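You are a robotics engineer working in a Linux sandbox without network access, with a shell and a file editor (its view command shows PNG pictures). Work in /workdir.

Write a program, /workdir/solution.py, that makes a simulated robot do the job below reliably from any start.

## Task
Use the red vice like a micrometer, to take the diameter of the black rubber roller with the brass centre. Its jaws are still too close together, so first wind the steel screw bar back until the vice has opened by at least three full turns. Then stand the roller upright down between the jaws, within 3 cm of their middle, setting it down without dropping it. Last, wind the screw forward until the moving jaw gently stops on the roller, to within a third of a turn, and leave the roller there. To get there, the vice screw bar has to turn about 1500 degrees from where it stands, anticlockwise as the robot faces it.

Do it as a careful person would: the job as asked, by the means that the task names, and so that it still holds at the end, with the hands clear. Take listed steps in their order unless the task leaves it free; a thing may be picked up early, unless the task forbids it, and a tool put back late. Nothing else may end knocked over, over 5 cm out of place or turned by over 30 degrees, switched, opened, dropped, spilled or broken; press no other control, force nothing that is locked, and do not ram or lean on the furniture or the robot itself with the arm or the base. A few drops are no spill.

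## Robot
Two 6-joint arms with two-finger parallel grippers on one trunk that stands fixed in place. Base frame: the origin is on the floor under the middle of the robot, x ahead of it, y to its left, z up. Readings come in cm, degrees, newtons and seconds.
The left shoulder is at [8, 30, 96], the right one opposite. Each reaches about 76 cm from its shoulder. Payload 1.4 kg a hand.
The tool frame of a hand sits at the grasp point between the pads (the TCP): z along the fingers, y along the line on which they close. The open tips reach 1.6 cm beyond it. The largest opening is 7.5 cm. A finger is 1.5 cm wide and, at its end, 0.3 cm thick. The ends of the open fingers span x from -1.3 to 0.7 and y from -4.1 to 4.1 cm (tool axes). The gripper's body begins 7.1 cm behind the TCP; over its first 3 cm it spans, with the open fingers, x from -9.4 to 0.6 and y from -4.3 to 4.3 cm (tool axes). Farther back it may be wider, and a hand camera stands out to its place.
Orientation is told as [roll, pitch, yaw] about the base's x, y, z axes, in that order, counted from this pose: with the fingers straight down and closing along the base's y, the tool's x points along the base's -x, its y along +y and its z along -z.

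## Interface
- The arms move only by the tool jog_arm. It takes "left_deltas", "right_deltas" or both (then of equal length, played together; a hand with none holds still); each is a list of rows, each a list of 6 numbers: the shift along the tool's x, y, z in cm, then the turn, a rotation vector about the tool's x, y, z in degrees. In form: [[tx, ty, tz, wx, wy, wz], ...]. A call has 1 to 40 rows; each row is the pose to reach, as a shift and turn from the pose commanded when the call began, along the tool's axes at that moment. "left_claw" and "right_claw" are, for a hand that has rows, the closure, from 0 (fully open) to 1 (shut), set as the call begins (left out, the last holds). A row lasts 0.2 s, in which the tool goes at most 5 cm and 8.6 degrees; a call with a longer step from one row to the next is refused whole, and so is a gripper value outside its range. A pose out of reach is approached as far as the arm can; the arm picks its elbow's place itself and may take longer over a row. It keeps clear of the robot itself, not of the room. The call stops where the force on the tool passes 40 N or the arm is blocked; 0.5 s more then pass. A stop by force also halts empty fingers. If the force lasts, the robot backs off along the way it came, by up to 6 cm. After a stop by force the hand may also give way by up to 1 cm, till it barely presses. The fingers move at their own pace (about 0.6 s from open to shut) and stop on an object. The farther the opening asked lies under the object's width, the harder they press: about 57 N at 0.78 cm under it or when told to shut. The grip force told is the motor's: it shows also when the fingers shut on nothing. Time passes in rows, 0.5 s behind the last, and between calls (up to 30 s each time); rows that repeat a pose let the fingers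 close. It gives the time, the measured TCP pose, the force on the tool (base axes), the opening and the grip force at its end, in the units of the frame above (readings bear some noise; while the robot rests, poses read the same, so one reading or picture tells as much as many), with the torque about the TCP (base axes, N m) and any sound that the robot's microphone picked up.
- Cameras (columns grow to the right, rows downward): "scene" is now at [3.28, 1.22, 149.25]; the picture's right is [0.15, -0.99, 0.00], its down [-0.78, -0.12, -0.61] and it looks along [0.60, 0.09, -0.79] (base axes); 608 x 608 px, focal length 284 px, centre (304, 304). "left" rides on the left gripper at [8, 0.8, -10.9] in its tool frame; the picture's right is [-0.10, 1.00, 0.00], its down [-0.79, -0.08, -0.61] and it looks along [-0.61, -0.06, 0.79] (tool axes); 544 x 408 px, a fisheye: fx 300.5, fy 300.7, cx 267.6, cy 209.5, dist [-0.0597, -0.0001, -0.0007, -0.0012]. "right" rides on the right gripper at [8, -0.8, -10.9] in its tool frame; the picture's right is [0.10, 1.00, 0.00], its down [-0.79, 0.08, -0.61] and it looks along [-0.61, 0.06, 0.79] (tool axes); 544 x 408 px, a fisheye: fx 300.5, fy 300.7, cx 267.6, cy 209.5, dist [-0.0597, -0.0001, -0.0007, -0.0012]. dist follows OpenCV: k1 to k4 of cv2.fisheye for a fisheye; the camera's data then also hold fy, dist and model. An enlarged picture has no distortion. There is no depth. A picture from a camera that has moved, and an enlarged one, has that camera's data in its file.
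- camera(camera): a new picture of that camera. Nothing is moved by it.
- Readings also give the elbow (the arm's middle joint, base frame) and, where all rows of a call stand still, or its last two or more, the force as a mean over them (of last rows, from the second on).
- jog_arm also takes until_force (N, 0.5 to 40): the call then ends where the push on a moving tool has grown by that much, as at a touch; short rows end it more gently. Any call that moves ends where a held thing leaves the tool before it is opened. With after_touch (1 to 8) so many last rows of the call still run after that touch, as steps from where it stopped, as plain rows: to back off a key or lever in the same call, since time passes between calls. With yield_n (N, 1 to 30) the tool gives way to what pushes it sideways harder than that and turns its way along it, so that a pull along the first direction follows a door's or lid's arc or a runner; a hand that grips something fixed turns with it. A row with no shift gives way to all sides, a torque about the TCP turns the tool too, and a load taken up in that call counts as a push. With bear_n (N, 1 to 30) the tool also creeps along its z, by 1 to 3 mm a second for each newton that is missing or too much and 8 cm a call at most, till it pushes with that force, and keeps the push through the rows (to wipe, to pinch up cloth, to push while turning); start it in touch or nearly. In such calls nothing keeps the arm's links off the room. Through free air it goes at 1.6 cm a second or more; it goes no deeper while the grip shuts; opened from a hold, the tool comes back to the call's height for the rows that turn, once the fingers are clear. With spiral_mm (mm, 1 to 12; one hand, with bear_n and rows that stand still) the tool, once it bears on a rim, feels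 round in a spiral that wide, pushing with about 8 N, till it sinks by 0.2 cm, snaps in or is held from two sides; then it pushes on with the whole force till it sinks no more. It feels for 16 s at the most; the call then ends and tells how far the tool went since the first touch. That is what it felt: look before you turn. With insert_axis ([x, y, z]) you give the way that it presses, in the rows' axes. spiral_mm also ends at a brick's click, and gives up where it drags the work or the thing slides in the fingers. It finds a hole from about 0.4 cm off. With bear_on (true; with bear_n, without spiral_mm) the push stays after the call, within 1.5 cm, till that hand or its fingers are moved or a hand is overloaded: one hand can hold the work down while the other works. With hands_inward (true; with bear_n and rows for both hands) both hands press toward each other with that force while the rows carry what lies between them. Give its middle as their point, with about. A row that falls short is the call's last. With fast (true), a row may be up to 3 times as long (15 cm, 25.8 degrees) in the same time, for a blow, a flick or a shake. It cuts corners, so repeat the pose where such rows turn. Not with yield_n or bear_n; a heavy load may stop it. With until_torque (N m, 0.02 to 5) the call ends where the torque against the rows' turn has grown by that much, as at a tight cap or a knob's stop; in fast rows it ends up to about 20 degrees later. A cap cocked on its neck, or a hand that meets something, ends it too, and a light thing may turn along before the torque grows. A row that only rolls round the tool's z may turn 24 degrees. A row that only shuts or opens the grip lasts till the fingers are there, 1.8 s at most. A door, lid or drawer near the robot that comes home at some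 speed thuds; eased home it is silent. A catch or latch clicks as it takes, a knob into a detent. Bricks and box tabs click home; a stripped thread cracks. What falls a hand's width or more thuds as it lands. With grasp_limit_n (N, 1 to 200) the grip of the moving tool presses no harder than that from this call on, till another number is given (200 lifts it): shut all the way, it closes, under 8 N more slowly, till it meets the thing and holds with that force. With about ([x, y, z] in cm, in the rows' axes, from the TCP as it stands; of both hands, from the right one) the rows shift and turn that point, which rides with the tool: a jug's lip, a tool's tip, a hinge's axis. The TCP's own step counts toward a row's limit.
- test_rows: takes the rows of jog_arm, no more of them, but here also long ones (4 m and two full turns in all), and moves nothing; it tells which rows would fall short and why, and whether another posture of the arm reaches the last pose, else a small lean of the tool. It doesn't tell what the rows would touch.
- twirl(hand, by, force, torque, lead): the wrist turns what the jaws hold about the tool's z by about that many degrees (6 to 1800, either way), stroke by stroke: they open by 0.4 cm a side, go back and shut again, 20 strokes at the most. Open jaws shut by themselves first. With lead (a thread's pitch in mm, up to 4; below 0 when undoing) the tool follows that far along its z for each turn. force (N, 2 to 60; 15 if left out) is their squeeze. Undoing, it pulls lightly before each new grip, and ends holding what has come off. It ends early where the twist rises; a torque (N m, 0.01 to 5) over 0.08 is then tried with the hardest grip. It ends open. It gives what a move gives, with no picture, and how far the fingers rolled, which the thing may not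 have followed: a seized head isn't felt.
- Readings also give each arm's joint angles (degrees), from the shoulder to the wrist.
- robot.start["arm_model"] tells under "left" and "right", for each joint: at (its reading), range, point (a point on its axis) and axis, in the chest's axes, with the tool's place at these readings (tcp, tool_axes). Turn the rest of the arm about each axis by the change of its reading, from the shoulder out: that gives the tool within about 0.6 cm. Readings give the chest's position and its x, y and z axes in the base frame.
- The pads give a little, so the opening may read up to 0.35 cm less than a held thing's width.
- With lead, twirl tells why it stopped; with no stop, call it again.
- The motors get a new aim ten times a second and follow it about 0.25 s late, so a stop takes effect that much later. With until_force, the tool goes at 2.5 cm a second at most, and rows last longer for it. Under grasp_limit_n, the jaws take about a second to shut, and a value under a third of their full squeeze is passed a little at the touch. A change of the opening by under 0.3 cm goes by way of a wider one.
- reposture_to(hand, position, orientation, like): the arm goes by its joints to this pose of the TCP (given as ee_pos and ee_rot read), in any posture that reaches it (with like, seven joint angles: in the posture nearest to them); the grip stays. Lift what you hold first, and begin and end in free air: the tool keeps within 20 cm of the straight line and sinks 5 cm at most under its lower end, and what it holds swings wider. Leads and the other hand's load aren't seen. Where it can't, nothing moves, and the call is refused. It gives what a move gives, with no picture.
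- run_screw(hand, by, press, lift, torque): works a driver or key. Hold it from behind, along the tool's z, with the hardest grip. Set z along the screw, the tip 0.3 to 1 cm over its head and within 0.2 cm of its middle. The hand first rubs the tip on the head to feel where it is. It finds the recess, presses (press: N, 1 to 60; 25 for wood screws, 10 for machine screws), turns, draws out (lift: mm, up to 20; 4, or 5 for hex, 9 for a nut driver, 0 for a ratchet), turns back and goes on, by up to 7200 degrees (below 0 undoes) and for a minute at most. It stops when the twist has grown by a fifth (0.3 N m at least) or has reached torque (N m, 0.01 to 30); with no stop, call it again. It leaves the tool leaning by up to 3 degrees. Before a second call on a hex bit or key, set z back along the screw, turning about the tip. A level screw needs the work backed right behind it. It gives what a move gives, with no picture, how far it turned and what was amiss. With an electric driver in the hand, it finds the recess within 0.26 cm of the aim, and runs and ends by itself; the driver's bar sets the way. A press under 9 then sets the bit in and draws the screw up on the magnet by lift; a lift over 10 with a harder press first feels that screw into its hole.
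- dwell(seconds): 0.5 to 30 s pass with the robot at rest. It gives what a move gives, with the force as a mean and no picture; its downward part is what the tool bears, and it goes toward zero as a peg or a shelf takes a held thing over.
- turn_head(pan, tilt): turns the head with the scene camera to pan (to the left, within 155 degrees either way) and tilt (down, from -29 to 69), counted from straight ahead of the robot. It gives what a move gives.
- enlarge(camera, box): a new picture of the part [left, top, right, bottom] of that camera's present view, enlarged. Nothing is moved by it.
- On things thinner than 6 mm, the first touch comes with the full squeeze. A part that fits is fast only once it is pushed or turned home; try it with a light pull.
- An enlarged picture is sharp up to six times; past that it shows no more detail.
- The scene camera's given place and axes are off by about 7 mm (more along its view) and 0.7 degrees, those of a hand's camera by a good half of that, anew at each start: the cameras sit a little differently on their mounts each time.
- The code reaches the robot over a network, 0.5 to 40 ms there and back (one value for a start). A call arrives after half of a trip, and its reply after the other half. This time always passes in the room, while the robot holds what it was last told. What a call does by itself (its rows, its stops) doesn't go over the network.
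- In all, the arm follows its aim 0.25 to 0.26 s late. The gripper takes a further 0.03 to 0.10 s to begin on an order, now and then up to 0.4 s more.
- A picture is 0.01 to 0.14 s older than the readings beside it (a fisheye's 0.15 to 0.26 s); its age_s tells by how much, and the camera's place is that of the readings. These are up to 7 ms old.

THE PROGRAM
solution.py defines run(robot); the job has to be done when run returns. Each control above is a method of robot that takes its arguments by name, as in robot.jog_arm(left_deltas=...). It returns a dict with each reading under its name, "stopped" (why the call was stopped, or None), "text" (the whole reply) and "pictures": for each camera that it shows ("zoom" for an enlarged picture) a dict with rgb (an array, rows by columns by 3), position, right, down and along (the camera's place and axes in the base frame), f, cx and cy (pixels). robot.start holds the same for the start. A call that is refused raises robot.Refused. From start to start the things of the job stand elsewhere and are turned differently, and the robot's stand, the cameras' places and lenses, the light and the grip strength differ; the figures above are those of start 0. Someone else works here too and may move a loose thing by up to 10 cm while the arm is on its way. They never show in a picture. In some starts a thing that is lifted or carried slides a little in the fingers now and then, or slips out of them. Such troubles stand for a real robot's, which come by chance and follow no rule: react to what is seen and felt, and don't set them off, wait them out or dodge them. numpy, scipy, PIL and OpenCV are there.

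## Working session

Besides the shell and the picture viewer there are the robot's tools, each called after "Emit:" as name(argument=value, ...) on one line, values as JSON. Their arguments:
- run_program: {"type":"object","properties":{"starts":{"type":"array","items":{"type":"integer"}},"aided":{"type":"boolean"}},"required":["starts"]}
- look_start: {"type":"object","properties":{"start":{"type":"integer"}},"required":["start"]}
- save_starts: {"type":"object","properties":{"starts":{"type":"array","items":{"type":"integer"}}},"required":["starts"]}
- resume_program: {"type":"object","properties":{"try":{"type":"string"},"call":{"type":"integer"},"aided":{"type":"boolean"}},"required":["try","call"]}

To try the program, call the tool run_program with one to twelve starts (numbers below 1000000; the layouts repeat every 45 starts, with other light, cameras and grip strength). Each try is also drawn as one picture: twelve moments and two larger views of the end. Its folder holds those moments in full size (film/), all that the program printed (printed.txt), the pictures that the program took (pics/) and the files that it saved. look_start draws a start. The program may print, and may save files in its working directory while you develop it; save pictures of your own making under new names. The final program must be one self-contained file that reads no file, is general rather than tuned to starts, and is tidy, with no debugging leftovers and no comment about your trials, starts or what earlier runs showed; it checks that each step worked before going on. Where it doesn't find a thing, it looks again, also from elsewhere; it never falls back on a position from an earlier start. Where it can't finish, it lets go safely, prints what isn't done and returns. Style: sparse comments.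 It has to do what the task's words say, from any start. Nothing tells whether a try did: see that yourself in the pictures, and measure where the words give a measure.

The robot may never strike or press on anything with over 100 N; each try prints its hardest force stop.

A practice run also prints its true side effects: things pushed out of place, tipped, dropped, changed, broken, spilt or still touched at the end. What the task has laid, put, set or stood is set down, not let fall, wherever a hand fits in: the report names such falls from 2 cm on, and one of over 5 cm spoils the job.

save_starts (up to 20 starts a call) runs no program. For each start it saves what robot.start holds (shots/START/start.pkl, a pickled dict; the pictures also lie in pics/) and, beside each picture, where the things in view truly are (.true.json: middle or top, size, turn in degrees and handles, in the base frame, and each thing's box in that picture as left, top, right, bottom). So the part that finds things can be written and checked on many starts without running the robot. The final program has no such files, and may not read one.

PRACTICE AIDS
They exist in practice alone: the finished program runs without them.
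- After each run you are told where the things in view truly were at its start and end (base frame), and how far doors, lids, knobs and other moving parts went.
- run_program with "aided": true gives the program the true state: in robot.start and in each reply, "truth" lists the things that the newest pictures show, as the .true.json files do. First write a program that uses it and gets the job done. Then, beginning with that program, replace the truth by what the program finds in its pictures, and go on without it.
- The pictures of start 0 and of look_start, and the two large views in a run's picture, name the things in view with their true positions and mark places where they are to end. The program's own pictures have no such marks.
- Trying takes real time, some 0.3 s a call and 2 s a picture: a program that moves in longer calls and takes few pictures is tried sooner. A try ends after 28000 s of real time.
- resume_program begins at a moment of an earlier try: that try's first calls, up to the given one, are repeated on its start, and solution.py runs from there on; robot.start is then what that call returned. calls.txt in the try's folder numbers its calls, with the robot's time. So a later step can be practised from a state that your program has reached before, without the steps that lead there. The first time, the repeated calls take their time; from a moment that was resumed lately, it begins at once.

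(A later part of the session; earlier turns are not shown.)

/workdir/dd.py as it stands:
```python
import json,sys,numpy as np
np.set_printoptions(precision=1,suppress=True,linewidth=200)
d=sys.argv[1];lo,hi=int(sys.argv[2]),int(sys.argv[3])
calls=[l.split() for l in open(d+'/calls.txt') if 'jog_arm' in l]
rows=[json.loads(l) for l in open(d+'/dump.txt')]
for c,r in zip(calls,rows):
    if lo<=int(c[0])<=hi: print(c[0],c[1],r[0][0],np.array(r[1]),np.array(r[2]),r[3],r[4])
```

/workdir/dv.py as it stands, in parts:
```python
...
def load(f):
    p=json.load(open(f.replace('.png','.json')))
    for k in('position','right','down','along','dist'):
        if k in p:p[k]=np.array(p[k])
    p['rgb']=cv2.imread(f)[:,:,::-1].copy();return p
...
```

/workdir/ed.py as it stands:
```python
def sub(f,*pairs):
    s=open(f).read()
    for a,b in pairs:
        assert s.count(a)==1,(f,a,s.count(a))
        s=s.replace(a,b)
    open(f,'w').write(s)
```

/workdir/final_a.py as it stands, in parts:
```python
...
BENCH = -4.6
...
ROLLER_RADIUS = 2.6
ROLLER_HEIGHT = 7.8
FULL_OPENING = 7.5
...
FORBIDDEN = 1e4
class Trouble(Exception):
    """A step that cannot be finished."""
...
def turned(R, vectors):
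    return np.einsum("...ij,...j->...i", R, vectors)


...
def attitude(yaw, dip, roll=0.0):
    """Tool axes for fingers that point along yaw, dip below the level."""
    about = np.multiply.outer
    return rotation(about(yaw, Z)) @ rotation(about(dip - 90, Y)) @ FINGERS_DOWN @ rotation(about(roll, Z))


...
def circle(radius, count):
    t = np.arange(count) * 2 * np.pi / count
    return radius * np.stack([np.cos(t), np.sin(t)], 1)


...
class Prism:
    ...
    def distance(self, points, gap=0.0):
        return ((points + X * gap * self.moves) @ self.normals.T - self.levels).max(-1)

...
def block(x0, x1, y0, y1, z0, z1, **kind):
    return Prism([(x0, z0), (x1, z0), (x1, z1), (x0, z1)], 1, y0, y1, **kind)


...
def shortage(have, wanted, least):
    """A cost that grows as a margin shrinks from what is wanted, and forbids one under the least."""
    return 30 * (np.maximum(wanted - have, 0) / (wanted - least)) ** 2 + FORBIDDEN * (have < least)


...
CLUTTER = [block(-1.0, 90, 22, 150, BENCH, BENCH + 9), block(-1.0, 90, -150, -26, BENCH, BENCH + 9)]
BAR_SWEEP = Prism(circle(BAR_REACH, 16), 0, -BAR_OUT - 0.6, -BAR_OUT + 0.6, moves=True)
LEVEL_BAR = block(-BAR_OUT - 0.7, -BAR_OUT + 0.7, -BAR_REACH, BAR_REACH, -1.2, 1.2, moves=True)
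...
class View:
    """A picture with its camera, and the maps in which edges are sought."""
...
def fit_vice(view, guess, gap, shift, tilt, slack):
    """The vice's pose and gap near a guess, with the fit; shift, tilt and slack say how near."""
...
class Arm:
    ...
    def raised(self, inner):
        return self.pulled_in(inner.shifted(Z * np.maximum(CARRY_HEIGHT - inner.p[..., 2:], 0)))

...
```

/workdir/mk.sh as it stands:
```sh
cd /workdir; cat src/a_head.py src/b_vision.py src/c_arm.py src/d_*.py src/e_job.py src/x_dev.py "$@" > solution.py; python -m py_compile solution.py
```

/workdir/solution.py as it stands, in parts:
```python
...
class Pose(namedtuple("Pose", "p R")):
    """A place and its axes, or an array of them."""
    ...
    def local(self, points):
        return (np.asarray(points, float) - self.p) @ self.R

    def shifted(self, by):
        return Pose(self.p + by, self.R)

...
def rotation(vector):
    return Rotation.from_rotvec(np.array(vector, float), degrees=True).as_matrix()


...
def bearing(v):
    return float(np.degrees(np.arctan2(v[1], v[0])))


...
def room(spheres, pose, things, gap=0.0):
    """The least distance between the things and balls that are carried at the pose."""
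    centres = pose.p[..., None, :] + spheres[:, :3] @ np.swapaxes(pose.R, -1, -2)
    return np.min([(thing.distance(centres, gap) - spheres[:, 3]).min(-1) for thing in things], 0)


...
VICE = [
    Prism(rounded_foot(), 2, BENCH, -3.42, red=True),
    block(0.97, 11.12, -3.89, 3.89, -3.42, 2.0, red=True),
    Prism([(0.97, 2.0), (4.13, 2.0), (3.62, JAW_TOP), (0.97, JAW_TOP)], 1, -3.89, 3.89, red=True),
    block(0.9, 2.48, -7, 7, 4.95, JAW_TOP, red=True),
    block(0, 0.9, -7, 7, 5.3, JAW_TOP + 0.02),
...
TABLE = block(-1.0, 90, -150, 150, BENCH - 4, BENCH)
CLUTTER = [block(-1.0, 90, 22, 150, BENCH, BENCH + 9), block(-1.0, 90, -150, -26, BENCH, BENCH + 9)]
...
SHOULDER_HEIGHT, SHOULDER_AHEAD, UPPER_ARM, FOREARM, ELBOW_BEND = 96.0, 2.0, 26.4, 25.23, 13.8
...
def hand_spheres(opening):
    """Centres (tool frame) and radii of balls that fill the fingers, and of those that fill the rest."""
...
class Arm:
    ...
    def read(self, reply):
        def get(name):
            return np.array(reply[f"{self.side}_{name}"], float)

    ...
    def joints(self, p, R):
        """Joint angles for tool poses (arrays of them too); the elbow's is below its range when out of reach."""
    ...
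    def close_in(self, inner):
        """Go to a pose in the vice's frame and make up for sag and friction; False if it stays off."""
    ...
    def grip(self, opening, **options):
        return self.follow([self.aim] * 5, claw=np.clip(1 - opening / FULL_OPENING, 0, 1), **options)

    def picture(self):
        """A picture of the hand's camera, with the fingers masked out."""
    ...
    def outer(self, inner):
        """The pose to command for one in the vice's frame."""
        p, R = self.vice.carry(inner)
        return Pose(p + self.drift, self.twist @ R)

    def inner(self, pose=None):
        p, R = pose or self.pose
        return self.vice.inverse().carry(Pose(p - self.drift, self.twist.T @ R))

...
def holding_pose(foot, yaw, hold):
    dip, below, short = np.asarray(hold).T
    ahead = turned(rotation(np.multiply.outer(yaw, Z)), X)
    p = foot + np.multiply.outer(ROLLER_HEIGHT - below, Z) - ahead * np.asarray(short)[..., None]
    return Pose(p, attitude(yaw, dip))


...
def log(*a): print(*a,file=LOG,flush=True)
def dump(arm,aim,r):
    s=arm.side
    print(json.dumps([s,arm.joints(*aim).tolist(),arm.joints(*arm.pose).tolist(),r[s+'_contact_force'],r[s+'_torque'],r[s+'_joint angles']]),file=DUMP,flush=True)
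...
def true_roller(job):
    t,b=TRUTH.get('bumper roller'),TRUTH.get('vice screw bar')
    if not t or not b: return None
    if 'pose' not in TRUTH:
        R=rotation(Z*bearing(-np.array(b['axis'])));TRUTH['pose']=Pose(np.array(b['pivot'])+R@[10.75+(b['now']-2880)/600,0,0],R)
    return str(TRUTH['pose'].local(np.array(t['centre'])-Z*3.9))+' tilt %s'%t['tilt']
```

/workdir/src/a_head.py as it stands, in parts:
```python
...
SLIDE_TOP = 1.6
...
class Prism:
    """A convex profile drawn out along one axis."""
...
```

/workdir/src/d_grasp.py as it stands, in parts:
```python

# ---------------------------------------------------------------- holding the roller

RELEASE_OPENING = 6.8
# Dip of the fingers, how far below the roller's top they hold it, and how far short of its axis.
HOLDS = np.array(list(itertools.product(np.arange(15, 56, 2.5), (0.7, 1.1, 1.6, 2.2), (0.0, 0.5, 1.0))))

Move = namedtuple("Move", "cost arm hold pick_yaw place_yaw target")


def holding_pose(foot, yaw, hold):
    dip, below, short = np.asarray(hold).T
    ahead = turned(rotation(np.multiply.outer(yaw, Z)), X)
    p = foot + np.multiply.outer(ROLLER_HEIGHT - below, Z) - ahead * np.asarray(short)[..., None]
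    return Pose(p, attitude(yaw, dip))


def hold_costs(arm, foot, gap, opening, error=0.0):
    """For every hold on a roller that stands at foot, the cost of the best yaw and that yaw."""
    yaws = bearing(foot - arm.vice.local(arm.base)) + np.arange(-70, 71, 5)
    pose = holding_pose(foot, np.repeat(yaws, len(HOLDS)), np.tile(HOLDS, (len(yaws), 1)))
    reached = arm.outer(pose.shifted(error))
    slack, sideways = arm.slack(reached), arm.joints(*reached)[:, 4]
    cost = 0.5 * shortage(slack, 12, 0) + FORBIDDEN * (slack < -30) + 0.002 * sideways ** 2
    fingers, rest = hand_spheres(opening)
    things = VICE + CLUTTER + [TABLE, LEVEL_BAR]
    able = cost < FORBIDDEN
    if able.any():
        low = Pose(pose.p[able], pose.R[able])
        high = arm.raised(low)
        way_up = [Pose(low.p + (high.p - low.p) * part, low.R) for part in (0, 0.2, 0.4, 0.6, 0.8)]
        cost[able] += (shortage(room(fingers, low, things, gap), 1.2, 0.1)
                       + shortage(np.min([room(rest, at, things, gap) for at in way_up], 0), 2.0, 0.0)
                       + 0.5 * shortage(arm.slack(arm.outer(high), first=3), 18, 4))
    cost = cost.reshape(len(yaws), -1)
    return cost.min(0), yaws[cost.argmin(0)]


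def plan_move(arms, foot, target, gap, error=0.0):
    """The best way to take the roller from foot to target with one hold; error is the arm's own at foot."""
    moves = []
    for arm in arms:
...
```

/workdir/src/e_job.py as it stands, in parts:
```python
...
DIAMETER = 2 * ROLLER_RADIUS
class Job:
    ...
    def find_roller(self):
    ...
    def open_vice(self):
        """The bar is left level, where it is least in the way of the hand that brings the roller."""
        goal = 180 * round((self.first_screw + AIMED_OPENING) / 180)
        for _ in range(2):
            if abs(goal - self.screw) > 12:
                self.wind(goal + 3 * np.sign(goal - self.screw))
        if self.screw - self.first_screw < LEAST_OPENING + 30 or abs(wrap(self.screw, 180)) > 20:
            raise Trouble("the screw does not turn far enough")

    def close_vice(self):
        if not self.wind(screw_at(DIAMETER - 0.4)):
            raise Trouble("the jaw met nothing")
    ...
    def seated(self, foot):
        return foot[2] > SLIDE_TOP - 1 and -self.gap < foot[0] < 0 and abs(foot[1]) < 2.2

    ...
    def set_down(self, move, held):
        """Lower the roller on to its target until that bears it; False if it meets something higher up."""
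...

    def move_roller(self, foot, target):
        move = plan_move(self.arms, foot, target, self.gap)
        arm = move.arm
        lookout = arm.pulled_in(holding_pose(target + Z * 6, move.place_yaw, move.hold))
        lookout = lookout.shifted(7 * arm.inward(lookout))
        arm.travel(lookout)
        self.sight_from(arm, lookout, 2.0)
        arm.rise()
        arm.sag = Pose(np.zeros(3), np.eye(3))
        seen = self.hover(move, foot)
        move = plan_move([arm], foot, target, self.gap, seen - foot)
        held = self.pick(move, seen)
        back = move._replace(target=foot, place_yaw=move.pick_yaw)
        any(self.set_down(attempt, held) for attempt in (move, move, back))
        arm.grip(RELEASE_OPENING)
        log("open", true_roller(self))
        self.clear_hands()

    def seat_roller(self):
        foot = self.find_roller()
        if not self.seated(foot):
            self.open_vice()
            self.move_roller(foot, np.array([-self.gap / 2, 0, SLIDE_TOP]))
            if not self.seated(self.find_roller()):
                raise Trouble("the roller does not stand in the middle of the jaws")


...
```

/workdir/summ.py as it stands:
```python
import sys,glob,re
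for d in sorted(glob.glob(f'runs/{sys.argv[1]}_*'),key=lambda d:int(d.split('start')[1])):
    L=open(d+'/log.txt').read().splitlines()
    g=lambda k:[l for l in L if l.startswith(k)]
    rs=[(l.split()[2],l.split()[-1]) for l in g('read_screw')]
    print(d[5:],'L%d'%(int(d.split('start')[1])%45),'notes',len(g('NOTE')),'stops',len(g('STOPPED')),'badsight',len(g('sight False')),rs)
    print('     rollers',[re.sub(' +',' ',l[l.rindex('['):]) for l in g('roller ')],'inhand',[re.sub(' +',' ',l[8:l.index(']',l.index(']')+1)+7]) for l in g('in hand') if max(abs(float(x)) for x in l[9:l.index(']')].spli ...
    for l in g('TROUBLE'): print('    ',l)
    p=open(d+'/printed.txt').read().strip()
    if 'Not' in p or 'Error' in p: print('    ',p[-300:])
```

```bash
cd /workdir && python summ.py 027; grep -H "^move" runs/027_*/log.txt | sed 's/runs.027_start//; s/.log.txt:move//' | tr '\n' ';' | sed 's/  */ /g'; echo; awk '/^roller /{f=1} f' runs/027_start276/log.txt | grep -v PIC | cut -c1-200 | head -16; python dd.py runs/027_start276 174 192
```

```text
027_start27 L27 notes 3 stops 0 badsight 0 [('4329', '4329.5'), ('2962', '2961.4'), ('3016', '3014.8')]
     rollers ['[23.82 6.43 -4.6 ] tilt 0', '[-4.04 -0.07 1.6 ] tilt 0', '[-2.77 -0.07 1.6 ] tilt 0'] inhand []
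027_start43 L43 notes 0 stops 0 badsight 0 [('4326', '4325.5'), ('2914', '2913.7'), ('3017', '3016.1')]
     rollers ['[16.75 5.59 -4.6 ] tilt 0', '[22.97 7.14 -4.6 ] tilt 0', '[-3.97 0.28 1.6 ] tilt 0', '[-2.91 0.21 1.6 ] tilt 0'] inhand []
     TROUBLE the roller is not where it stood [22.97  7.14 -4.6 ] tilt 0
027_start264 L39 notes 0 stops 0 badsight 0 [('4329', '4329.1'), ('2947', '2947.0'), ('3017', '3016.2')]
     rollers ['[27.85 1.7 -4.6 ] tilt 0', '[-3.9 0.21 1.6 ] tilt 0', '[-2.84 0.14 1.6 ] tilt 0'] inhand []
027_start276 L6 notes 0 stops 0 badsight 0 [('4322', '4321.7')]
     rollers ['[25.75 3.7 -4.6 ] tilt 0', '[25.75 3.7 -4.6 ] tilt 0', '[25.75 3.7 -4.6 ] tilt 0', '[25.75 3.7 -4.6 ] tilt 0'] inhand []
     TROUBLE neither hand can get at the roller [25.75  3.7  -4.6 ] tilt 0
     TROUBLE neither hand can get at the roller [25.75  3.7  -4.6 ] tilt 0
     TROUBLE neither hand can get at the roller [25.75  3.7  -4.6 ] tilt 0
     TROUBLE neither hand can get at the roller [25.75  3.7  -4.6 ] tilt 0
     Not done: stand the roller between the jaws; wind the jaw on to the roller (neither hand can get at the roller).
027_start354 L39 notes 0 stops 0 badsight 0 [('4324', '4324.8'), ('2937', '2935.9'), ('3013', '3012.1')]
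     rollers ['[27.85 1.7 -4.6 ] tilt 0', '[-3.82 -0. 1.6 ] tilt 0', '[-2.83 0. 1.6 ] tilt 0'] inhand []
027_start404 L44 notes 0 stops 0 badsight 0 [('4331', '4331.1'), ('2964', '2964.0'), ('3015', '3014.5')]
     rollers ['[17.52 3.82 -4.6 ] tilt 0', '[-3.98 0.28 1.6 ] tilt 0', '[-2.84 0.28 1.6 ] tilt 0'] inhand []
027_start438 L33 notes 0 stops 0 badsight 0 [('4322', '4322.2'), ('2938', '2937.0'), ('3018', '3017.8')]
     rollers ['[28.57 3.25 -4.6 ] tilt 0', '[-4.1 0.14 1.6 ] tilt 0', '[-2.83 0.14 1.6 ] tilt 0'] inhand []
027_start442 L37 notes 0 stops 0 badsight 0 [('4330', '4330.3'), ('2908', '2907.8'), ('3017', '3017.7')]
     rollers ['[16.88 6.72 -4.6 ] tilt 0', '[-3.83 -0.28 1.6 ] tilt 0', '[-2.91 -0.21 1.6 ] tilt 0'] inhand []
027_start445 L40 notes 0 stops 0 badsight 0 [('4323', '4323.4'), ('2908', '2907.5'), ('3009', '3008.4')]
     rollers ['[17.74 2.1 -4.6 ] tilt 0', '[-3.66 -0.1 1.6 ] tilt 0', '[-2.86 -0.1 1.6 ] tilt 0'] inhand []
027_start478 L28 notes 0 stops 0 badsight 0 [('4323', '4324.4'), ('2959', '2958.7'), ('3014', '3013.0')]
     rollers ['[18.17 5.59 -4.6 ] tilt 0', '[-4.04 0.07 1.6 ] tilt 0', '[-2.83 0. 1.6 ] tilt 0'] inhand []
027_start480 L30 notes 0 stops 0 badsight 0 [('4321', '4321.8'), ('2908', '2906.8'), ('3011', '3010.1')]
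     rollers ['[19.55 3.5 -4.6 ] tilt 0', '[-3.65 -0.2 1.6 ] tilt 0', '[-2.85 -0.1 1.6 ] tilt 0'] inhand []
027_start484 L34 notes 0 stops 0 badsight 2 [('4323', '4324.5'), ('2953', '2953.1'), ('3016', '3014.9')]
     rollers ['[17.94 4.1 -4.6 ] tilt 0', '[-3.66 -0.1 1.6 ] tilt 0', '[-2.86 -0.1 1.6 ] tilt 0'] inhand []
264 9 left [30. 1.6 0. ] -40 -5;264 22 left [22.5 1.1 0.5] -40 -20;27 6 left [37.5 2.2 0. ] -36 -11;27 8 left [35. 2.2 0. ] -36 -11;276 5111 right [20. 0.7 1. ] -16 5;276 10108 right [15. 0.7 1. ] 34 0;276 5133 right [20. 0.7 1. ] -16 5;276 10090 right [17.5 0.7 1. ] -11 0;276 5106 right [22.5 1.1 1. ] -11 10;276 10113 right [15. 0.7 1. ] -6 0;276 5172 right [20. 0.7 1. ] -16 5;276 10105 right [17.5 1.1 1. ] -11 0;354 10 left [27.5 1.6 0. ] -39 -3;354 22 left [22.5 1.1 0.5] -39 -18;404 17 left [27.5 1.1 0. ] -50 -18;404 15 left [37.5 1.6 0.5] -50 -23;43 5 left [45. 2.2 0. ] -25 -11;43 3 left [50. 2.2 0. ] -35 -11;43 3 left [50. 2.2 0. ] -35 -11;438 11 left [32.5 2.2 0. ] -44 -11;438 13 left [25. 1.6 0. ] -44 -6;442 12 left [32.5 2.2 0. ] -17 -11;442 12 left [35. 2.2 0. ] -22 -11;445 8 right [35. 2.2 0. ] -42 -4;445 8 right [35. 2.2 0. ] -42 -4;478 25 left [25. 1.6 0. ] -40 -29;478 30 left [27.5 1.6 0. ] -40 -34;480 14 right [27.5 1.6 0. ] 49 4;480 28 right [25. 1.6 0.5] 44 -1;484 6 right [32.5 1.6 0. ] -35 2;484 7 right [30. 1.6 0. ] -35 2;
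roller [25.61  3.72 -4.63] [-0.02 -0.16 -0.  ] [25.75  3.7  -4.6 ] tilt 0
move 5111 right [20.   0.7  1. ] -16 5
sight True 0.83 90 7.4 [ 1.47 -0.52 -1.84] [ 0.7  1.8 -1. ]
  close_in [20.46  5.15  9.96] miss [-0.03  0.1  -0.19] sag [ 0.2   0.12 -0.13] [ 0.16 -0.23 -0.24] [-10.6  -3.2  -2.3]
watch [0.47 0.99 0.39] [-0.11 -0.49 -0.  ] 0.93 39 hand [20.46  5.16  9.98] [25.75  3.7  -4.6 ] tilt 0
move 10108 right [15.   0.7  1. ] 34 0
TROUBLE neither hand can get at the roller [25.75  3.7  -4.6 ] tilt 0
overview [ 50.88 -23.81  90.9 ] 7.4 7.4 0.86 237
  roller? [25.61  3.72 -4.63] 0.97 64 True 44
  roller? [25.59  3.73 -4.62] 0.97 64 True 42
roller [25.61  3.72 -4.63] [-0.02 -0.16  0.  ] [25.75  3.7  -4.6 ] tilt 0
move 5133 right [20.   0.7  1. ] -16 5
sight True 0.88 91 7.4 [ 1.5  -0.58 -1.87] [ 1.05  1.88 -0.39]
  close_in [20.52  5.21 10.14] miss [-0.09  0.04 -0.37] sag [ 0.1   0.05 -0.56] [-0.06  0.18 -0.5 ] [-1.   0.4  0.9]
watch [0.4  0.9  0.41] [-0.3  -0.33  0.  ] 0.9 37 hand [20.52  5.21 10.13] [25.75  3.7  -4.6 ] tilt 0
move 10090 right [17.5  0.7  1. ] -11 0
174 246.7 r [ 15.5  56.1  44.   15.7 -31.1  14.2] [ 15.4  55.2  45.   16.1 -30.7  13.8] [-10.1, -2.7, -1.4] [-0.04, 0.08, 0.03]
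175 247.4 r [ 15.5  56.1  44.   15.7 -31.1  14.2] [ 15.4  55.   45.5  15.6 -30.7  13.7] [-7.8, -2.2, -1.0] [-0.06, 0.1, 0.04]
176 248.2 r [ 15.6  57.   42.8  15.9 -31.3  14.4] [ 15.4  56.1  43.6  16.  -30.9  13.9] [-10.6, -3.2, -2.3] [-0.03, 0.02, 0.05]
179 251.8 r [ 17.   47.4  44.5  24.2 -32.6  15.1] [ 16.8  48.4  45.4  23.2 -32.1  14.6] [9.9, 1.9, 0.2] [0.02, 0.0, 0.1]
180 257.2 r [-52.2 -26.1 113.1  63.    0.1  -0.1] [-51.4 -25.7 112.4  62.7  -0.6   0.4] [3.2, -2.3, 4.0] [-0.04, -0.01, -0.05]
183 261.4 r [ 10.  -28.9 138.1   2.7  -6.5   3.5] [  9.7 -29.1 138.    3.1  -6.    3.3] [3.0, 0.6, 3.6] [-0.04, 0.08, 0.05]
184 262.1 r [ 10.  -28.9 138.1   2.7  -6.5   3.5] [  9.6 -29.2 138.1   3.   -5.9   3.2] [1.4, 0.4, 1.2] [-0.05, 0.08, 0.02]
187 264.5 r [ 10.  -29.1 134.2   6.9  -6.5   3.5] [  9.6 -29.3 135.1   6.3  -5.9   3.2] [-1.8, -0.7, -2.3] [0.01, -0.06, 0.04]
188 267.4 r [ 15.2  55.8  44.6  15.4 -30.1  14.1] [ 15.2  55.2  45.2  16.  -29.7  13.8] [-3.2, -0.6, -0.6] [-0.04, 0.12, 0.02]
189 268.2 r [ 15.2  55.8  44.6  15.4 -30.1  14.1] [ 15.2  55.2  45.2  16.  -29.7  13.8] [-5.2, -2.4, -0.8] [-0.01, 0.08, 0.06]
190 268.9 r [ 15.3  56.3  43.9  15.2 -30.4  14.3] [ 15.2  55.4  44.7  15.1 -29.8  14. ] [-4.5, -2.3, -1.1] [0.0, 0.07, 0.04]
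191 269.6 r [ 15.3  56.5  44.   15.2 -30.6  14.4] [ 15.2  55.5  44.7  14.9 -30.   14.1] [1.1, -0.8, 0.6] [-0.05, 0.07, 0.06]
192 270.4 r [ 15.4  56.7  44.1  15.4 -30.7  14.4] [ 15.2  55.5  44.9  14.7 -30.1  14. ] [-1.0, 0.4, 0.9] [-0.03, 0.05, 0.06]
```

```bash
cd /workdir && cat > t33.py <<'EOF'
import pickle,numpy as np,itertools,json,glob
import solution as S
from solution import *
class R: start=pickle.load(open('shots/0/start.pkl','rb'))
def excess(arm,pose):
    q=arm.joints(*pose);bend=np.radians(q[...,2]-ELBOW_BEND)
    c=np.where(bend>0,np.cos(bend),1-bend/5)
    return np.sqrt(UPPER_ARM**2+FOREARM**2+2*UPPER_ARM*FOREARM*c)-51.55
arm=Arm(R,'right');arm.vice=Pose(np.array([50.88,-23.81,90.9]),np.eye(3));arm.drift=np.array([1.47,-.52,-1.84]);arm.twist=rotation([.7,1.8,-1])
foot=np.array([25.61,3.72,-4.63]);err=np.array([.47,.99,.39])
H=np.array(list(itertools.product(np.arange(10,56,2.5),(0.7,1.1),(1.0,))))
f,r=hand_spheres(7.5)
for yaw in range(-30,50,4):
    pose=holding_pose(foot,np.full(len(H),yaw),H)
    e=excess(arm,arm.outer(pose.shifted(err)));c=room(r,pose,VICE+[TABLE],7.4)
    out=[]
    for lim in (0,0.5,1.0):
        k=np.where(c>lim,e,99).argmin();out.append('%s ex %.2f c %.2f'%(H[k,:2],e[k],c[k]) if c[k]>lim else '-')
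    print(yaw,' | '.join(out))
EOF
python t33.py; python - <<'EOF'
import json,glob,numpy as np
rows={}
for f in glob.glob('/workdir/shots/*/pics/000_scene.true.json'):
    n=int(f.split('/')[3]);t=json.load(open(f));t=t if isinstance(t,list) else t.get('things',t)
    d={x['name']:x for x in t}
    if 'bumper roller' in d and 'vice screw bar' in d: rows[n%45]=(d['bumper roller']['centre'],d['vice screw bar']['pivot'],d['vice screw bar']['axis'])
json.dump(rows,open('/workdir/layouts.json','w'));print(len(rows))
EOF
```

```text
-30 [15.   0.7] ex 2.18 c 0.07 | [17.5  0.7] ex 2.79 c 0.68 | [25.   1.1] ex 4.75 c 1.01
-26 [20.   0.7] ex 2.52 c 0.12 | [22.5  0.7] ex 3.21 c 0.74 | [25.   0.7] ex 3.94 c 1.38
-22 [20.   0.7] ex 1.71 c 0.12 | [22.5  0.7] ex 2.41 c 0.74 | [25.   0.7] ex 3.14 c 1.38
-18 [20.   0.7] ex 0.99 c 0.12 | [22.5  0.7] ex 1.69 c 0.74 | [25.   0.7] ex 2.44 c 1.38
-14 [20.   0.7] ex 0.37 c 0.12 | [22.5  0.7] ex 1.08 c 0.74 | [25.   0.7] ex 1.83 c 1.02
-10 [42.5  1.1] ex 7.39 c 0.06 | [45.   1.1] ex 8.35 c 0.70 | [45.   0.7] ex 8.46 c 1.10
-6 [42.5  1.1] ex 7.05 c 0.06 | [45.   1.1] ex 8.03 c 0.70 | [45.   0.7] ex 8.14 c 1.10
-2 [42.5  1.1] ex 6.80 c 0.06 | [45.   1.1] ex 7.79 c 0.70 | [45.   0.7] ex 7.90 c 1.10
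2 [42.5  1.1] ex 6.62 c 0.06 | [45.   1.1] ex 7.62 c 0.70 | [45.   0.7] ex 7.73 c 1.10
6 [42.5  1.1] ex 6.52 c 0.06 | [45.   1.1] ex 7.53 c 0.70 | [45.   0.7] ex 7.64 c 1.10
10 [42.5  1.1] ex 6.50 c 0.06 | [45.   1.1] ex 7.51 c 0.70 | [45.   0.7] ex 7.62 c 1.10
14 [42.5  1.1] ex 6.55 c 0.06 | [45.   1.1] ex 7.56 c 0.70 | [45.   0.7] ex 7.67 c 1.10
18 [42.5  1.1] ex 6.68 c 0.06 | [45.   1.1] ex 7.68 c 0.70 | [45.   0.7] ex 7.79 c 1.10
22 [42.5  1.1] ex 6.89 c 0.06 | [45.   1.1] ex 7.88 c 0.70 | [45.   0.7] ex 7.99 c 1.10
26 [42.5  1.1] ex 7.17 c 0.06 | [45.   1.1] ex 8.15 c 0.70 | [45.   0.7] ex 8.26 c 1.10
30 [42.5  1.1] ex 7.53 c 0.06 | [45.   1.1] ex 8.49 c 0.70 | [45.   0.7] ex 8.60 c 1.10
34 [42.5  1.1] ex 7.97 c 0.06 | [45.   1.1] ex 8.91 c 0.70 | [45.   0.7] ex 9.02 c 1.10
38 [20.   0.7] ex 1.24 c 0.12 | [45.   1.1] ex 9.40 c 0.70 | [45.   0.7] ex 9.50 c 1.10
42 [15.   0.7] ex 0.73 c 0.07 | [22.5  0.7] ex 2.68 c 0.73 | [45.   0.7] ex 10.06 c 1.10
46 [15.   0.7] ex 1.57 c 0.07 | [17.5  0.7] ex 2.18 c 0.68 | [25.   0.7] ex 4.24 c 1.34
45
```

```bash
cd /workdir && cat > t34.py <<'EOF'
import pickle,numpy as np,itertools,json,glob
from solution import *
class R: start=pickle.load(open('shots/0/start.pkl','rb'))
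def excess(arm,pose):
    q=arm.joints(*pose);bend=np.radians(q[...,2]-ELBOW_BEND)
    c=np.where(bend>0,np.cos(bend),1-bend/5)
    return np.sqrt(UPPER_ARM**2+FOREARM**2+2*UPPER_ARM*FOREARM*c)-51.55
L=json.load(open('layouts.json'));H=np.array(list(itertools.product(np.arange(15,56,2.5),(0.7,1.1),(1.0,))))
f,r=hand_spheres(7.5);out=[]
for n,(c,piv,ax) in L.items():
    Rv=rotation(Z*bearing(-np.array(ax)));vice=Pose(np.array(piv)+Rv@[10.75,0,0],Rv);foot=vice.local(np.array(c)-Z*3.9);best=(99,)
    for side in('left','right'):
        arm=Arm(R,side);arm.vice=vice
        for yaw in bearing(foot-vice.local(arm.base))+np.arange(-70,71,2.5):
            pose=holding_pose(foot,np.full(len(H),yaw),H);e=excess(arm,arm.outer(pose));cl=room(r,pose,VICE+[TABLE]+CLUTTER,7.4)
            e=np.where(cl>0.1,e,99);k=e.argmin();best=min(best,(round(e[k],1),side[0],H[k,0],round(yaw)))
    out.append((best,n,foot[:2].round(1)))
for o in sorted(out,key=lambda o:-o[0][0])[:14]: print(*o)
EOF
python t34.py | sed 's/np.float64//g'; python - <<'EOF'
import glob,re,numpy as np
E=[]
for f in sorted(glob.glob('/workdir/runs/0[12]*/log.txt')):
    L=open(f).read().splitlines();num=lambda s:[float(x) for x in re.findall(r'-?\d+\.?\d*(?:e-?\d+)?',s)]
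    i=[k for k,l in enumerate(L) if l.startswith('gripped')]
    v=[l for l in L if l.startswith('vice')];s=[l for l in L[:i[0]] if l.startswith('sight True')] if i else []
    if not i or not s or not v: continue
    mv=[l for l in L[:i[0]] if l.startswith('move')]
    if not mv: continue
    try:
        drift=num(re.findall(r'\[(.*?)\]',s[-1])[0]);k=L.index(s[-1]);w=np.sum([num(re.findall(r'\[(.*?)\]',l)[0]) for l in L[k:i[0]] if l.startswith('watch')],0)
    except Exception as e: continue
    left='left' in mv[-1];a=np.radians(45 if left else 0)
    E.append(drift[0]+w[0]*np.cos(a)-w[1]*np.sin(a))
print(len(E),np.sort(np.round(E,1)))
EOF
```

```text
((-1.2), 'r', (20.0), -12) 6 [25.8  3.7]
((-2.0), 'r', (20.0), 1) 17 [25.4  7.3]
((-3.5), 'l', (15.0), -51) 25 [26.1  6.2]
((-4.4), 'r', (15.0), 63) 21 [21.1  4.4]
((-4.9), 'r', (15.0), 57) 15 [22.4  3. ]
((-6.0), 'l', (15.0), -42) 39 [27.9  1.7]
((-6.9), 'l', (15.0), -49) 33 [28.6  3.3]
((-6.9), 'l', (15.0), -50) 16 [22.6  7.6]
((-7.2), 'r', (20.0), -12) 30 [19.5  3.5]
((-7.3), 'l', (15.0), -42) 42 [26.6  2.3]
((-7.8), 'l', (15.0), -52) 44 [17.5  3.8]
((-8.0), 'l', (15.0), -54) 28 [18.2  5.6]
((-8.5), 'l', (15.0), -42) 19 [25.2  2.5]
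((-8.9), 'l', (15.0), -44) 27 [23.8  6.4]
52 [-1.  -0.6 -0.6 -0.5 -0.1 -0.   0.2  0.2  0.2  0.3  0.3  0.4  0.4  0.5
  0.6  0.6  0.7  0.7  0.7  0.8  0.8  0.8  0.9  1.   1.   1.1  1.1  1.1
  1.2  1.2  1.3  1.4  1.4  1.4  1.5  1.5  1.5  1.7  1.8  1.8  1.8  1.8
  1.9  2.   2.   2.   2.1  2.1  2.3  3.   3.2  3.5]
```

```bash
cd /workdir && python - <<'EOF'
from ed import sub
open('src/d_grasp.py','w').write('''

# ---------------------------------------------------------------- holding the roller

RELEASE_OPENING = 6.8
# Dip of the fingers, how far below the roller's top they hold it, and how far short of its axis.
HOLDS = np.array(list(itertools.product(np.arange(15, 56, 2.5), (0.7, 1.1, 1.6, 2.2), (0.0, 0.5, 1.0, 1.6, 2.1, 2.6))))
FIRM = HOLDS[:, 2] <= 1.0
OBSTACLES = VICE + CLUTTER + BOLTS + [TABLE, LEVEL_BAR]

Move = namedtuple("Move", "cost arm hold firm pick_yaw place_yaw target")


def holding_pose(foot, yaw, hold):
    dip, below, short = np.asarray(hold).T
    ahead = turned(rotation(np.multiply.outer(yaw, Z)), X)
    p = foot + np.multiply.outer(ROLLER_HEIGHT - below, Z) - ahead * np.asarray(short)[..., None]
    return Pose(p, attitude(yaw, dip))


def hold_costs(arm, foot, gap, opening, error=0.0, holds=HOLDS):
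    """For every hold on a roller that stands at foot, the cost of the best yaw and that yaw."""
    yaws = bearing(foot - arm.vice.local(arm.base)) + np.arange(-70, 71, 2.5)
    pose = holding_pose(foot, np.repeat(yaws, len(holds)), np.tile(holds, (len(yaws), 1)))
    reached = arm.outer(pose.shifted(error))
    slack, sideways = arm.slack(reached), arm.joints(*reached)[:, 4]
    cost = 0.5 * shortage(slack, 12, 0) + FORBIDDEN * (slack < -30) + 0.002 * sideways ** 2
    fingers, rest = hand_spheres(opening)
    able = cost < FORBIDDEN
    if able.any():
        low = Pose(pose.p[able], pose.R[able])
        high = arm.raised(low)
        way_up = [Pose(low.p + (high.p - low.p) * part, low.R) for part in (0, 0.2, 0.4, 0.6, 0.8)]
        cost[able] += (shortage(room(fingers, low, OBSTACLES, gap), 1.2, 0.1)
                       + shortage(np.min([room(rest, at, OBSTACLES, gap) for at in way_up], 0), 2.0, 0.0)
                       + 0.5 * shortage(arm.slack(arm.outer(high), first=3), 18, 4))
    cost = cost.reshape(len(yaws), -1)
    return cost.min(0) + 8 * (2.2 - holds[:, 1]) ** 2 + 6 * holds[:, 2] ** 2, yaws[cost.argmin(0)]


def plan_move(arms, foot, target, gap, error=0.0):
    """The best way to take the roller from foot to target with one hold; error is the arm's own at foot."""
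    moves = []
    for arm in arms:
        pick, pick_yaw = hold_costs(arm, foot, gap, FULL_OPENING, error)
        place, place_yaw = hold_costs(arm, target, gap, RELEASE_OPENING)
        cost = pick + np.where(FIRM, place, 100)
        k = cost.argmin()
        moves.append(Move(cost[k], arm, HOLDS[k], FIRM[k], pick_yaw[k], place_yaw[k], target))
    move = min(moves, key=lambda move: move.cost)
    log("move", round(move.cost), move.arm.side, move.hold, round(move.pick_yaw), round(move.place_yaw))
    if move.cost >= FORBIDDEN:
        raise Trouble("neither hand can get at the roller")
    return move


def plan_shift(move, foot, gap, error):
    """The short way to shift a roller that only the fingertips reach, so that it can be held firmly."""
    def cost(by):
        hand = holding_pose(foot + by, move.pick_yaw, move.hold)
        standing = min(thing.distance(foot + by + Z) for thing in VICE + CLUTTER) - ROLLER_RADIUS
        return (shortage(room(hand_spheres(FULL_OPENING)[1], hand, OBSTACLES, gap), 2.0, 0.0)
                + shortage(standing, 3, 1) + shortage(move.arm.slack(move.arm.outer(hand.shifted(error))), 12, 0)
                + hold_costs(move.arm, foot + by, gap, FULL_OPENING, error, HOLDS[FIRM])[0].min())

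    return min(np.insert(circle(4.5, 12), 2, 0, axis=1), key=cost)
'''.replace('''    return cost.min(0) + 8 * (2.2 - holds[:, 1]) ** 2 + 6 * holds[:, 2] ** 2, yaws''','''    return cost.min(0) + 4 * (2.2 - holds[:, 1]) ** 2 + 3 * holds[:, 2] ** 2, yaws'''))
sub('src/a_head.py',('BAR_SWEEP =','BOLTS = [block(4.7, 6.3, y - 0.8, y + 0.8, BENCH, -2.7) for y in (6.5, -6.5)]\nBAR_SWEEP ='))
EOF
python - <<'EOF'
import sys;sys.path.insert(0,'/workdir')
import json,numpy as np
from PIL import Image
import final_a as O
f='/workdir/runs/020_start264/pics/200_zoom.png'
j=json.load(open(f[:-4]+'.json'));j['rgb']=np.array(Image.open(f).convert('RGB'));v=O.View(j)
Rv=O.rotation(O.Z*45);g=O.Pose(np.array([48.6,7.6,89.6])+Rv@[10.75+1.4,0,0],Rv)
pose,gap,fit=O.fit_vice(v,g,7.4,1.5,2,.7);print(fit.share,gap,v.size)
eye=pose.local(v.eye)
for px in ([437-364,147],[430-364,147],[444-364,147]):
    ray=v.ray(np.array(px)/0.6)@pose.R;print(eye+ray*(-2.8-eye[2])/ray[2])
EOF
grep -n -A48 "def pick" src/e_job.py | head -24
```

```text
0.797153024911032 7.397768762416079 [608 608]
[ 9.28624182  6.54335151 -2.8       ]
[ 9.53585021  7.22057113 -2.8       ]
[ 9.03662658  5.86611332 -2.8       ]
248:    def pick(self, move, foot):
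249-        """Take hold of the roller; gives its pose in the hand."""
250-        arm = move.arm
251-
252-        def hold(up):
253-            return arm.lifted(holding_pose(foot, move.pick_yaw, move.hold), up)
254-
255-        for up, spread in ((3.0, 0.7), (0.0, 0.5)):
256-            arm.close_in(hold(up))
257-            foot = self.watch(arm, foot, spread)
258-        if not arm.close_in(hold(0)):
259-            raise Trouble("the fingers do not get round the roller")
260-        held = arm.inner().inverse().carry(Pose(foot, np.eye(3)))
261-        arm.grip(0, grasp_limit_n=200)
262-        log("gripped", arm.opening, held.p, true_roller(self))
263-        if abs(arm.opening - DIAMETER) > 0.5:
264-            arm.grip(FULL_OPENING)
265-            raise Trouble("the fingers did not get hold of the roller")
266-        return Pose(held.p * [1, 0, 1], held.R)
267-
268-    def in_hand(self, arm, held):
269-        """See how the roller now lies in the fingers, and where the hand is; gives the roller's pose in it."""
270-        view = arm.picture()
271-        self.check_grip(arm)
```

```bash
cd /workdir && python - <<'EOF'
from ed import sub
sub('src/a_head.py',('BOLTS = [block(4.7, 6.3, y - 0.8, y + 0.8, BENCH, -2.7) for y in (6.5, -6.5)]','BOLTS = [Prism(circle(0.75, 6) + (9.3, y), 2, BENCH, -2.8) for y in (6.5, -6.5)]'))
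sub('src/d_grasp.py',
('''HOLDS = np.array(list(itertools.product(np.arange(15, 56, 2.5), (0.7, 1.1, 1.6, 2.2), (0.0, 0.5, 1.0, 1.6, 2.1, 2.6))))
''','''HOLDS = np.array([*itertools.product(np.arange(15, 56, 2.5), (0.7, 1.1, 1.6, 2.2), (0.0, 0.5, 1.0)),
                  *itertools.product(np.arange(15, 50, 1.25), (0.3, 0.7), (1.6, 2.1, 2.6))])
'''))
sub('src/e_job.py',
('''        arm.grip(0, grasp_limit_n=200)
''','''        arm.grip(0, grasp_limit_n=200 if move.firm else 25)
'''),
('''        if abs(arm.opening - DIAMETER) > 0.5:
''','''        if not -0.5 < DIAMETER - arm.opening < (0.5 if move.firm else 1.3):
'''),
('''    def move_roller(self, foot, target):
''','''    def shift(self, arm, by):
        """Carry the roller a short way, just clear of the bench."""
        start = arm.inner()
        for part, up in ((0.2, 1.2), (1, 1.2), (1, 0.4), (1, -0.1)):
            arm.close_in(start.shifted(part * by + Z * up))
            log("shift", by, arm.opening, true_roller(self)); arm.picture(); log("   then", true_roller(self))

    def move_roller(self, foot, target):
'''),
('''        back = move._replace(target=foot, place_yaw=move.pick_yaw)
        any(self.set_down(attempt, held) for attempt in (move, move, back))
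''','''        if move.firm:
            back = move._replace(target=foot, place_yaw=move.pick_yaw)
            any(self.set_down(attempt, held) for attempt in (move, move, back))
        else:
            self.shift(arm, plan_shift(move, foot, self.gap, seen - foot))
'''),
('''        if not self.seated(foot):
            self.open_vice()
            self.move_roller(foot, np.array([-self.gap / 2, 0, SLIDE_TOP]))
            if not self.seated(self.find_roller()):
                raise Trouble("the roller does not stand in the middle of the jaws")
''','''        for _ in range(2):
            if not self.seated(foot):
                self.open_vice()
                self.move_roller(foot, np.array([-self.gap / 2, 0, SLIDE_TOP]))
                foot = self.find_roller()
        if not self.seated(foot):
            raise Trouble("the roller does not stand in the middle of the jaws")
'''))
EOF
sh mk.sh; cat > t35.py <<'EOF'
import pickle,time,numpy as np
import solution as S
from solution import *
S.log=print
class R: start=pickle.load(open('shots/0/start.pkl','rb'))
arm=Arm(R,'right');arm.vice=Pose(np.array([50.88,-23.81,90.9]),np.eye(3));arm.twist=rotation([.7,1.8,-1])
foot=np.array([25.61,3.72,-4.63]);err=np.array([.47,.99,.39]);T=np.array([-3.7,0,1.6])
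for dx in (-1,0,1,1.47,2,2.5,3,3.5):
    arm.drift=np.array([dx,-.52,-1.84]);t=time.time()
    try: m=plan_move([arm],foot,T,7.4,err)
    except Trouble as e: continue
    t1=time.time()
    if not m.firm:
        by=plan_shift(m,foot,7.4,err);print('   ',dx,'elbow',arm.joints(*arm.outer(holding_pose(foot+err,m.pick_yaw,m.hold)))[2].round(),by,round(t1-t,1),round(time.time()-t1,1),end=' -> ');plan_move([arm],foot+by,T,7.4,err)
EOF
python t35.py; grep -n "enlarge" runs/027_start276/calls.txt | head -4
```

```text
move 53 right [22.5  0.7  1. ] -12 6
move 146 right [23.75  0.7   2.1 ] -12 9
    0 elbow 39.0 [-3.9   2.25  0.  ] 3.0 2.8 -> move 24 right [25.   1.6  0. ] -15 6
move 163 right [21.25  0.3   2.6 ] -12 1
    1 elbow 41.0 [-3.9   2.25  0.  ] 3.0 2.1 -> move 35 right [22.5  1.1  0. ] -15 1
move 170 right [21.25  0.3   2.6 ] -12 1
    1.47 elbow 36.0 [-3.9   2.25  0.  ] 2.9 1.9 -> move 37 right [22.5  1.1  0.5] -10 9
move 5189 right [21.25  0.3   2.6 ] -12 1
    2 elbow 29.0 [-3.9   2.25  0.  ] 3.1 1.8 -> move 43 right [22.5  1.1  0.5] -10 9
move 5335 right [21.25  0.3   2.6 ] -14 1
    2.5 elbow 5.0 [-3.9   2.25  0.  ] 2.7 1.3 -> move 48 right [20.   0.7  0.5] -10 11
move 10189 right [15.   1.1  1. ] 21 1
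move 10213 right [16.25  0.3   2.6 ] -7 1
6:6 7.3 s enlarge
166:166 236.2 s enlarge
168:168 236.5 s enlarge
182:182 257.3 s enlarge
```

Emit:
run_program(starts=[276,321,366,287], aided=true)

```text
start 276: the program ran to its end; ended at 592 s after 441 calls; force stops 0; side effects: none; picture: runs/028_start276/film.png
truly, at the start (base frame, cm): vice screw bar middle [39.7, -24.0, 89.6], turned to 2880.0 degrees (shut 0.0, open 200.0); bumper roller middle [77.8, -20.3, 88.9], turned -161.0 degrees; vice jaw middle [47.2, -24.0, 92.0], slid to 4.8 (shut 0.0, open 8.0); belt pulley middle [61.0, 58.8, 86.3], turned -93.0 degrees; drive shaft middle [74.1, 14.9, 86.2], turned -89.0 degrees; runout gauge zero button middle [80.4, 38.7, 95.0], slid to -0.0 (shut 0.0, open 0.4); drive shaft middle [82.2, 15.1, 86.2], turned -86.0 degrees
truly, at the end (base frame, cm): vice screw bar middle [39.5, -24.0, 89.6], turned to 3012.0 degrees (shut 0.0, open 200.0); bumper roller middle [49.2, -24.1, 95.1], turned 167.0 degrees; vice jaw middle [46.9, -24.0, 92.0], slid to 5.02 (shut 0.0, open 8.0)
truly, parts that move: vice screw bar turns from 0 (shut) to 200 (open) degrees: 2880 at the start, 2880 to 4321.4 on the way, 3012 at the end; vice jaw slides from 0 (shut) to 80 (open) mm: 48 at the start, 48 to 72 on the way, 50.2 at the end; runout gauge zero button slides from 0 (shut) to 4 (open) mm: -0 at the start, -0 to -0 on the way, -0 at the end; demagnetiser hold button slides from 0 (shut) to 4 (open) mm: -0 at the start, -0 to -0 on the way, -0 at the end; air press left button slides from 0 (shut) to 4 (open) mm: -0 at the start, -0 to -0 on the way, -0 at the end; pressed-in bush slides from 0 (shut) to 10 (open) mm: 0 at the start,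 0 to 0 on the way, 0 at the end
The roller's diameter is 5.2 cm.

start 321: the program ran to its end; ended at 615 s after 488 calls; force stops 0; side effects: none; picture: runs/028_start321/film.png
truly, at the start (base frame, cm): vice screw bar middle [39.7, -24.0, 89.6], turned to 2880.0 degrees (shut 0.0, open 200.0); bumper roller middle [77.8, -20.3, 88.9], turned -161.0 degrees; vice jaw middle [47.2, -24.0, 92.0], slid to 4.8 (shut 0.0, open 8.0); belt pulley middle [61.0, 58.8, 86.3], turned -93.0 degrees; drive shaft middle [74.1, 14.9, 86.2], turned -89.0 degrees; runout gauge zero button middle [80.4, 38.7, 95.0], slid to -0.0 (shut 0.0, open 0.4); drive shaft middle [82.2, 15.1, 86.2], turned -86.0 degrees
truly, at the end (base frame, cm): vice screw bar middle [39.5, -24.0, 89.6], turned to 3010.0 degrees (shut 0.0, open 200.0); bumper roller middle [49.2, -24.1, 95.1], turned -146.0 degrees; vice jaw middle [46.9, -24.0, 92.0], slid to 5.02 (shut 0.0, open 8.0)
truly, parts that move: vice screw bar turns from 0 (shut) to 200 (open) degrees: 2880 at the start, 2880 to 4324.1 on the way, 3010 at the end; vice jaw slides from 0 (shut) to 80 (open) mm: 48 at the start, 48 to 72.1 on the way, 50.2 at the end; runout gauge zero button slides from 0 (shut) to 4 (open) mm: -0 at the start, -0 to -0 on the way, -0 at the end; demagnetiser hold button slides from 0 (shut) to 4 (open) mm: -0 at the start, -0 to -0 on the way, -0 at the end; air press left button slides from 0 (shut) to 4 (open) mm: -0 at the start, -0 to -0 on the way, -0 at the end
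The roller's diameter is 5.2 cm.

start 366: the program ran to its end; ended at 619 s after 492 calls; force stops 0; side effects: none; picture: runs/028_start366/film.png
truly, at the start (base frame, cm): vice screw bar middle [39.7, -24.0, 89.6], turned to 2880.0 degrees (shut 0.0, open 200.0); bumper roller middle [77.8, -20.3, 88.9], turned -161.0 degrees; vice jaw middle [47.2, -24.0, 92.0], slid to 4.8 (shut 0.0, open 8.0); belt pulley middle [61.0, 58.8, 86.3], turned -93.0 degrees; drive shaft middle [74.1, 14.9, 86.2], turned -89.0 degrees; runout gauge zero button middle [80.4, 38.7, 95.0], slid to -0.0 (shut 0.0, open 0.4); drive shaft middle [82.2, 15.1, 86.2], turned -86.0 degrees
truly, at the end (base frame, cm): vice screw bar middle [39.5, -24.0, 89.6], turned to 3012.0 degrees (shut 0.0, open 200.0); bumper roller middle [49.2, -24.0, 95.1], turned -146.0 degrees; vice jaw middle [46.9, -24.0, 92.0], slid to 5.02 (shut 0.0, open 8.0)
truly, parts that move: vice screw bar turns from 0 (shut) to 200 (open) degrees: 2880 at the start, 2880 to 4321.2 on the way, 3012 at the end; vice jaw slides from 0 (shut) to 80 (open) mm: 48 at the start, 48 to 72 on the way, 50.2 at the end; runout gauge zero button slides from 0 (shut) to 4 (open) mm: -0 at the start, -0 to -0 on the way, -0 at the end; pressed-in bush slides from 0 (shut) to 10 (open) mm: 0 at the start, 0 to 0 on the way, 0 at the end; demagnetiser hold button slides from 0 (shut) to 4 (open) mm: -0 at the start, -0 to -0 on the way, -0 at the end; air press left button slides from 0 (shut) to 4 (open) mm: -0 at the start, -0 to -0 on the way, -0 at the end
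The roller's diameter is 5.2 cm.

start 287: the program ran to its end; ended at 615 s after 504 calls; force stops 0; side effects: none; picture: runs/028_start287/film.png
truly, at the start (base frame, cm): vice screw bar middle [39.7, -24.0, 89.6], turned to 2880.0 degrees (shut 0.0, open 200.0); bumper roller middle [77.4, -16.7, 88.9], turned 20.0 degrees; vice jaw middle [47.2, -24.0, 92.0], slid to 4.8 (shut 0.0, open 8.0); drive shaft middle [66.3, 14.9, 86.2], turned -89.0 degrees; belt pulley middle [61.0, 58.8, 86.3], turned -93.0 degrees; drive shaft middle [74.5, 15.1, 86.2], turned -86.0 degrees; runout gauge zero button middle [80.4, 38.7, 95.0], slid to -0.0 (shut 0.0, open 0.4)
truly, at the end (base frame, cm): vice screw bar middle [39.5, -24.0, 89.6], turned to 3010.2 degrees (shut 0.0, open 200.0); bumper roller middle [49.2, -24.1, 95.1], turned 34.0 degrees; vice jaw middle [46.9, -24.0, 92.0], slid to 5.02 (shut 0.0, open 8.0)
truly, parts that move: vice screw bar turns from 0 (shut) to 200 (open) degrees: 2880 at the start, 2880 to 4319.5 on the way, 3010.2 at the end; vice jaw slides from 0 (shut) to 80 (open) mm: 48 at the start, 48 to 72 on the way, 50.2 at the end; runout gauge zero button slides from 0 (shut) to 4 (open) mm: -0 at the start, -0 to -0 on the way, -0 at the end; pressed-in bush slides from 0 (shut) to 10 (open) mm: 0 at the start, 0 to 0 on the way, 0 at the end; demagnetiser hold button slides from 0 (shut) to 4 (open) mm: -0 at the start, -0 to -0 on the way, -0 at the end; air press left button slides from 0 (shut) to 4 (open) mm: -0 at the start, -0 to -0 on the way, -0 at the end
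The roller's diameter is 5.2 cm.
```

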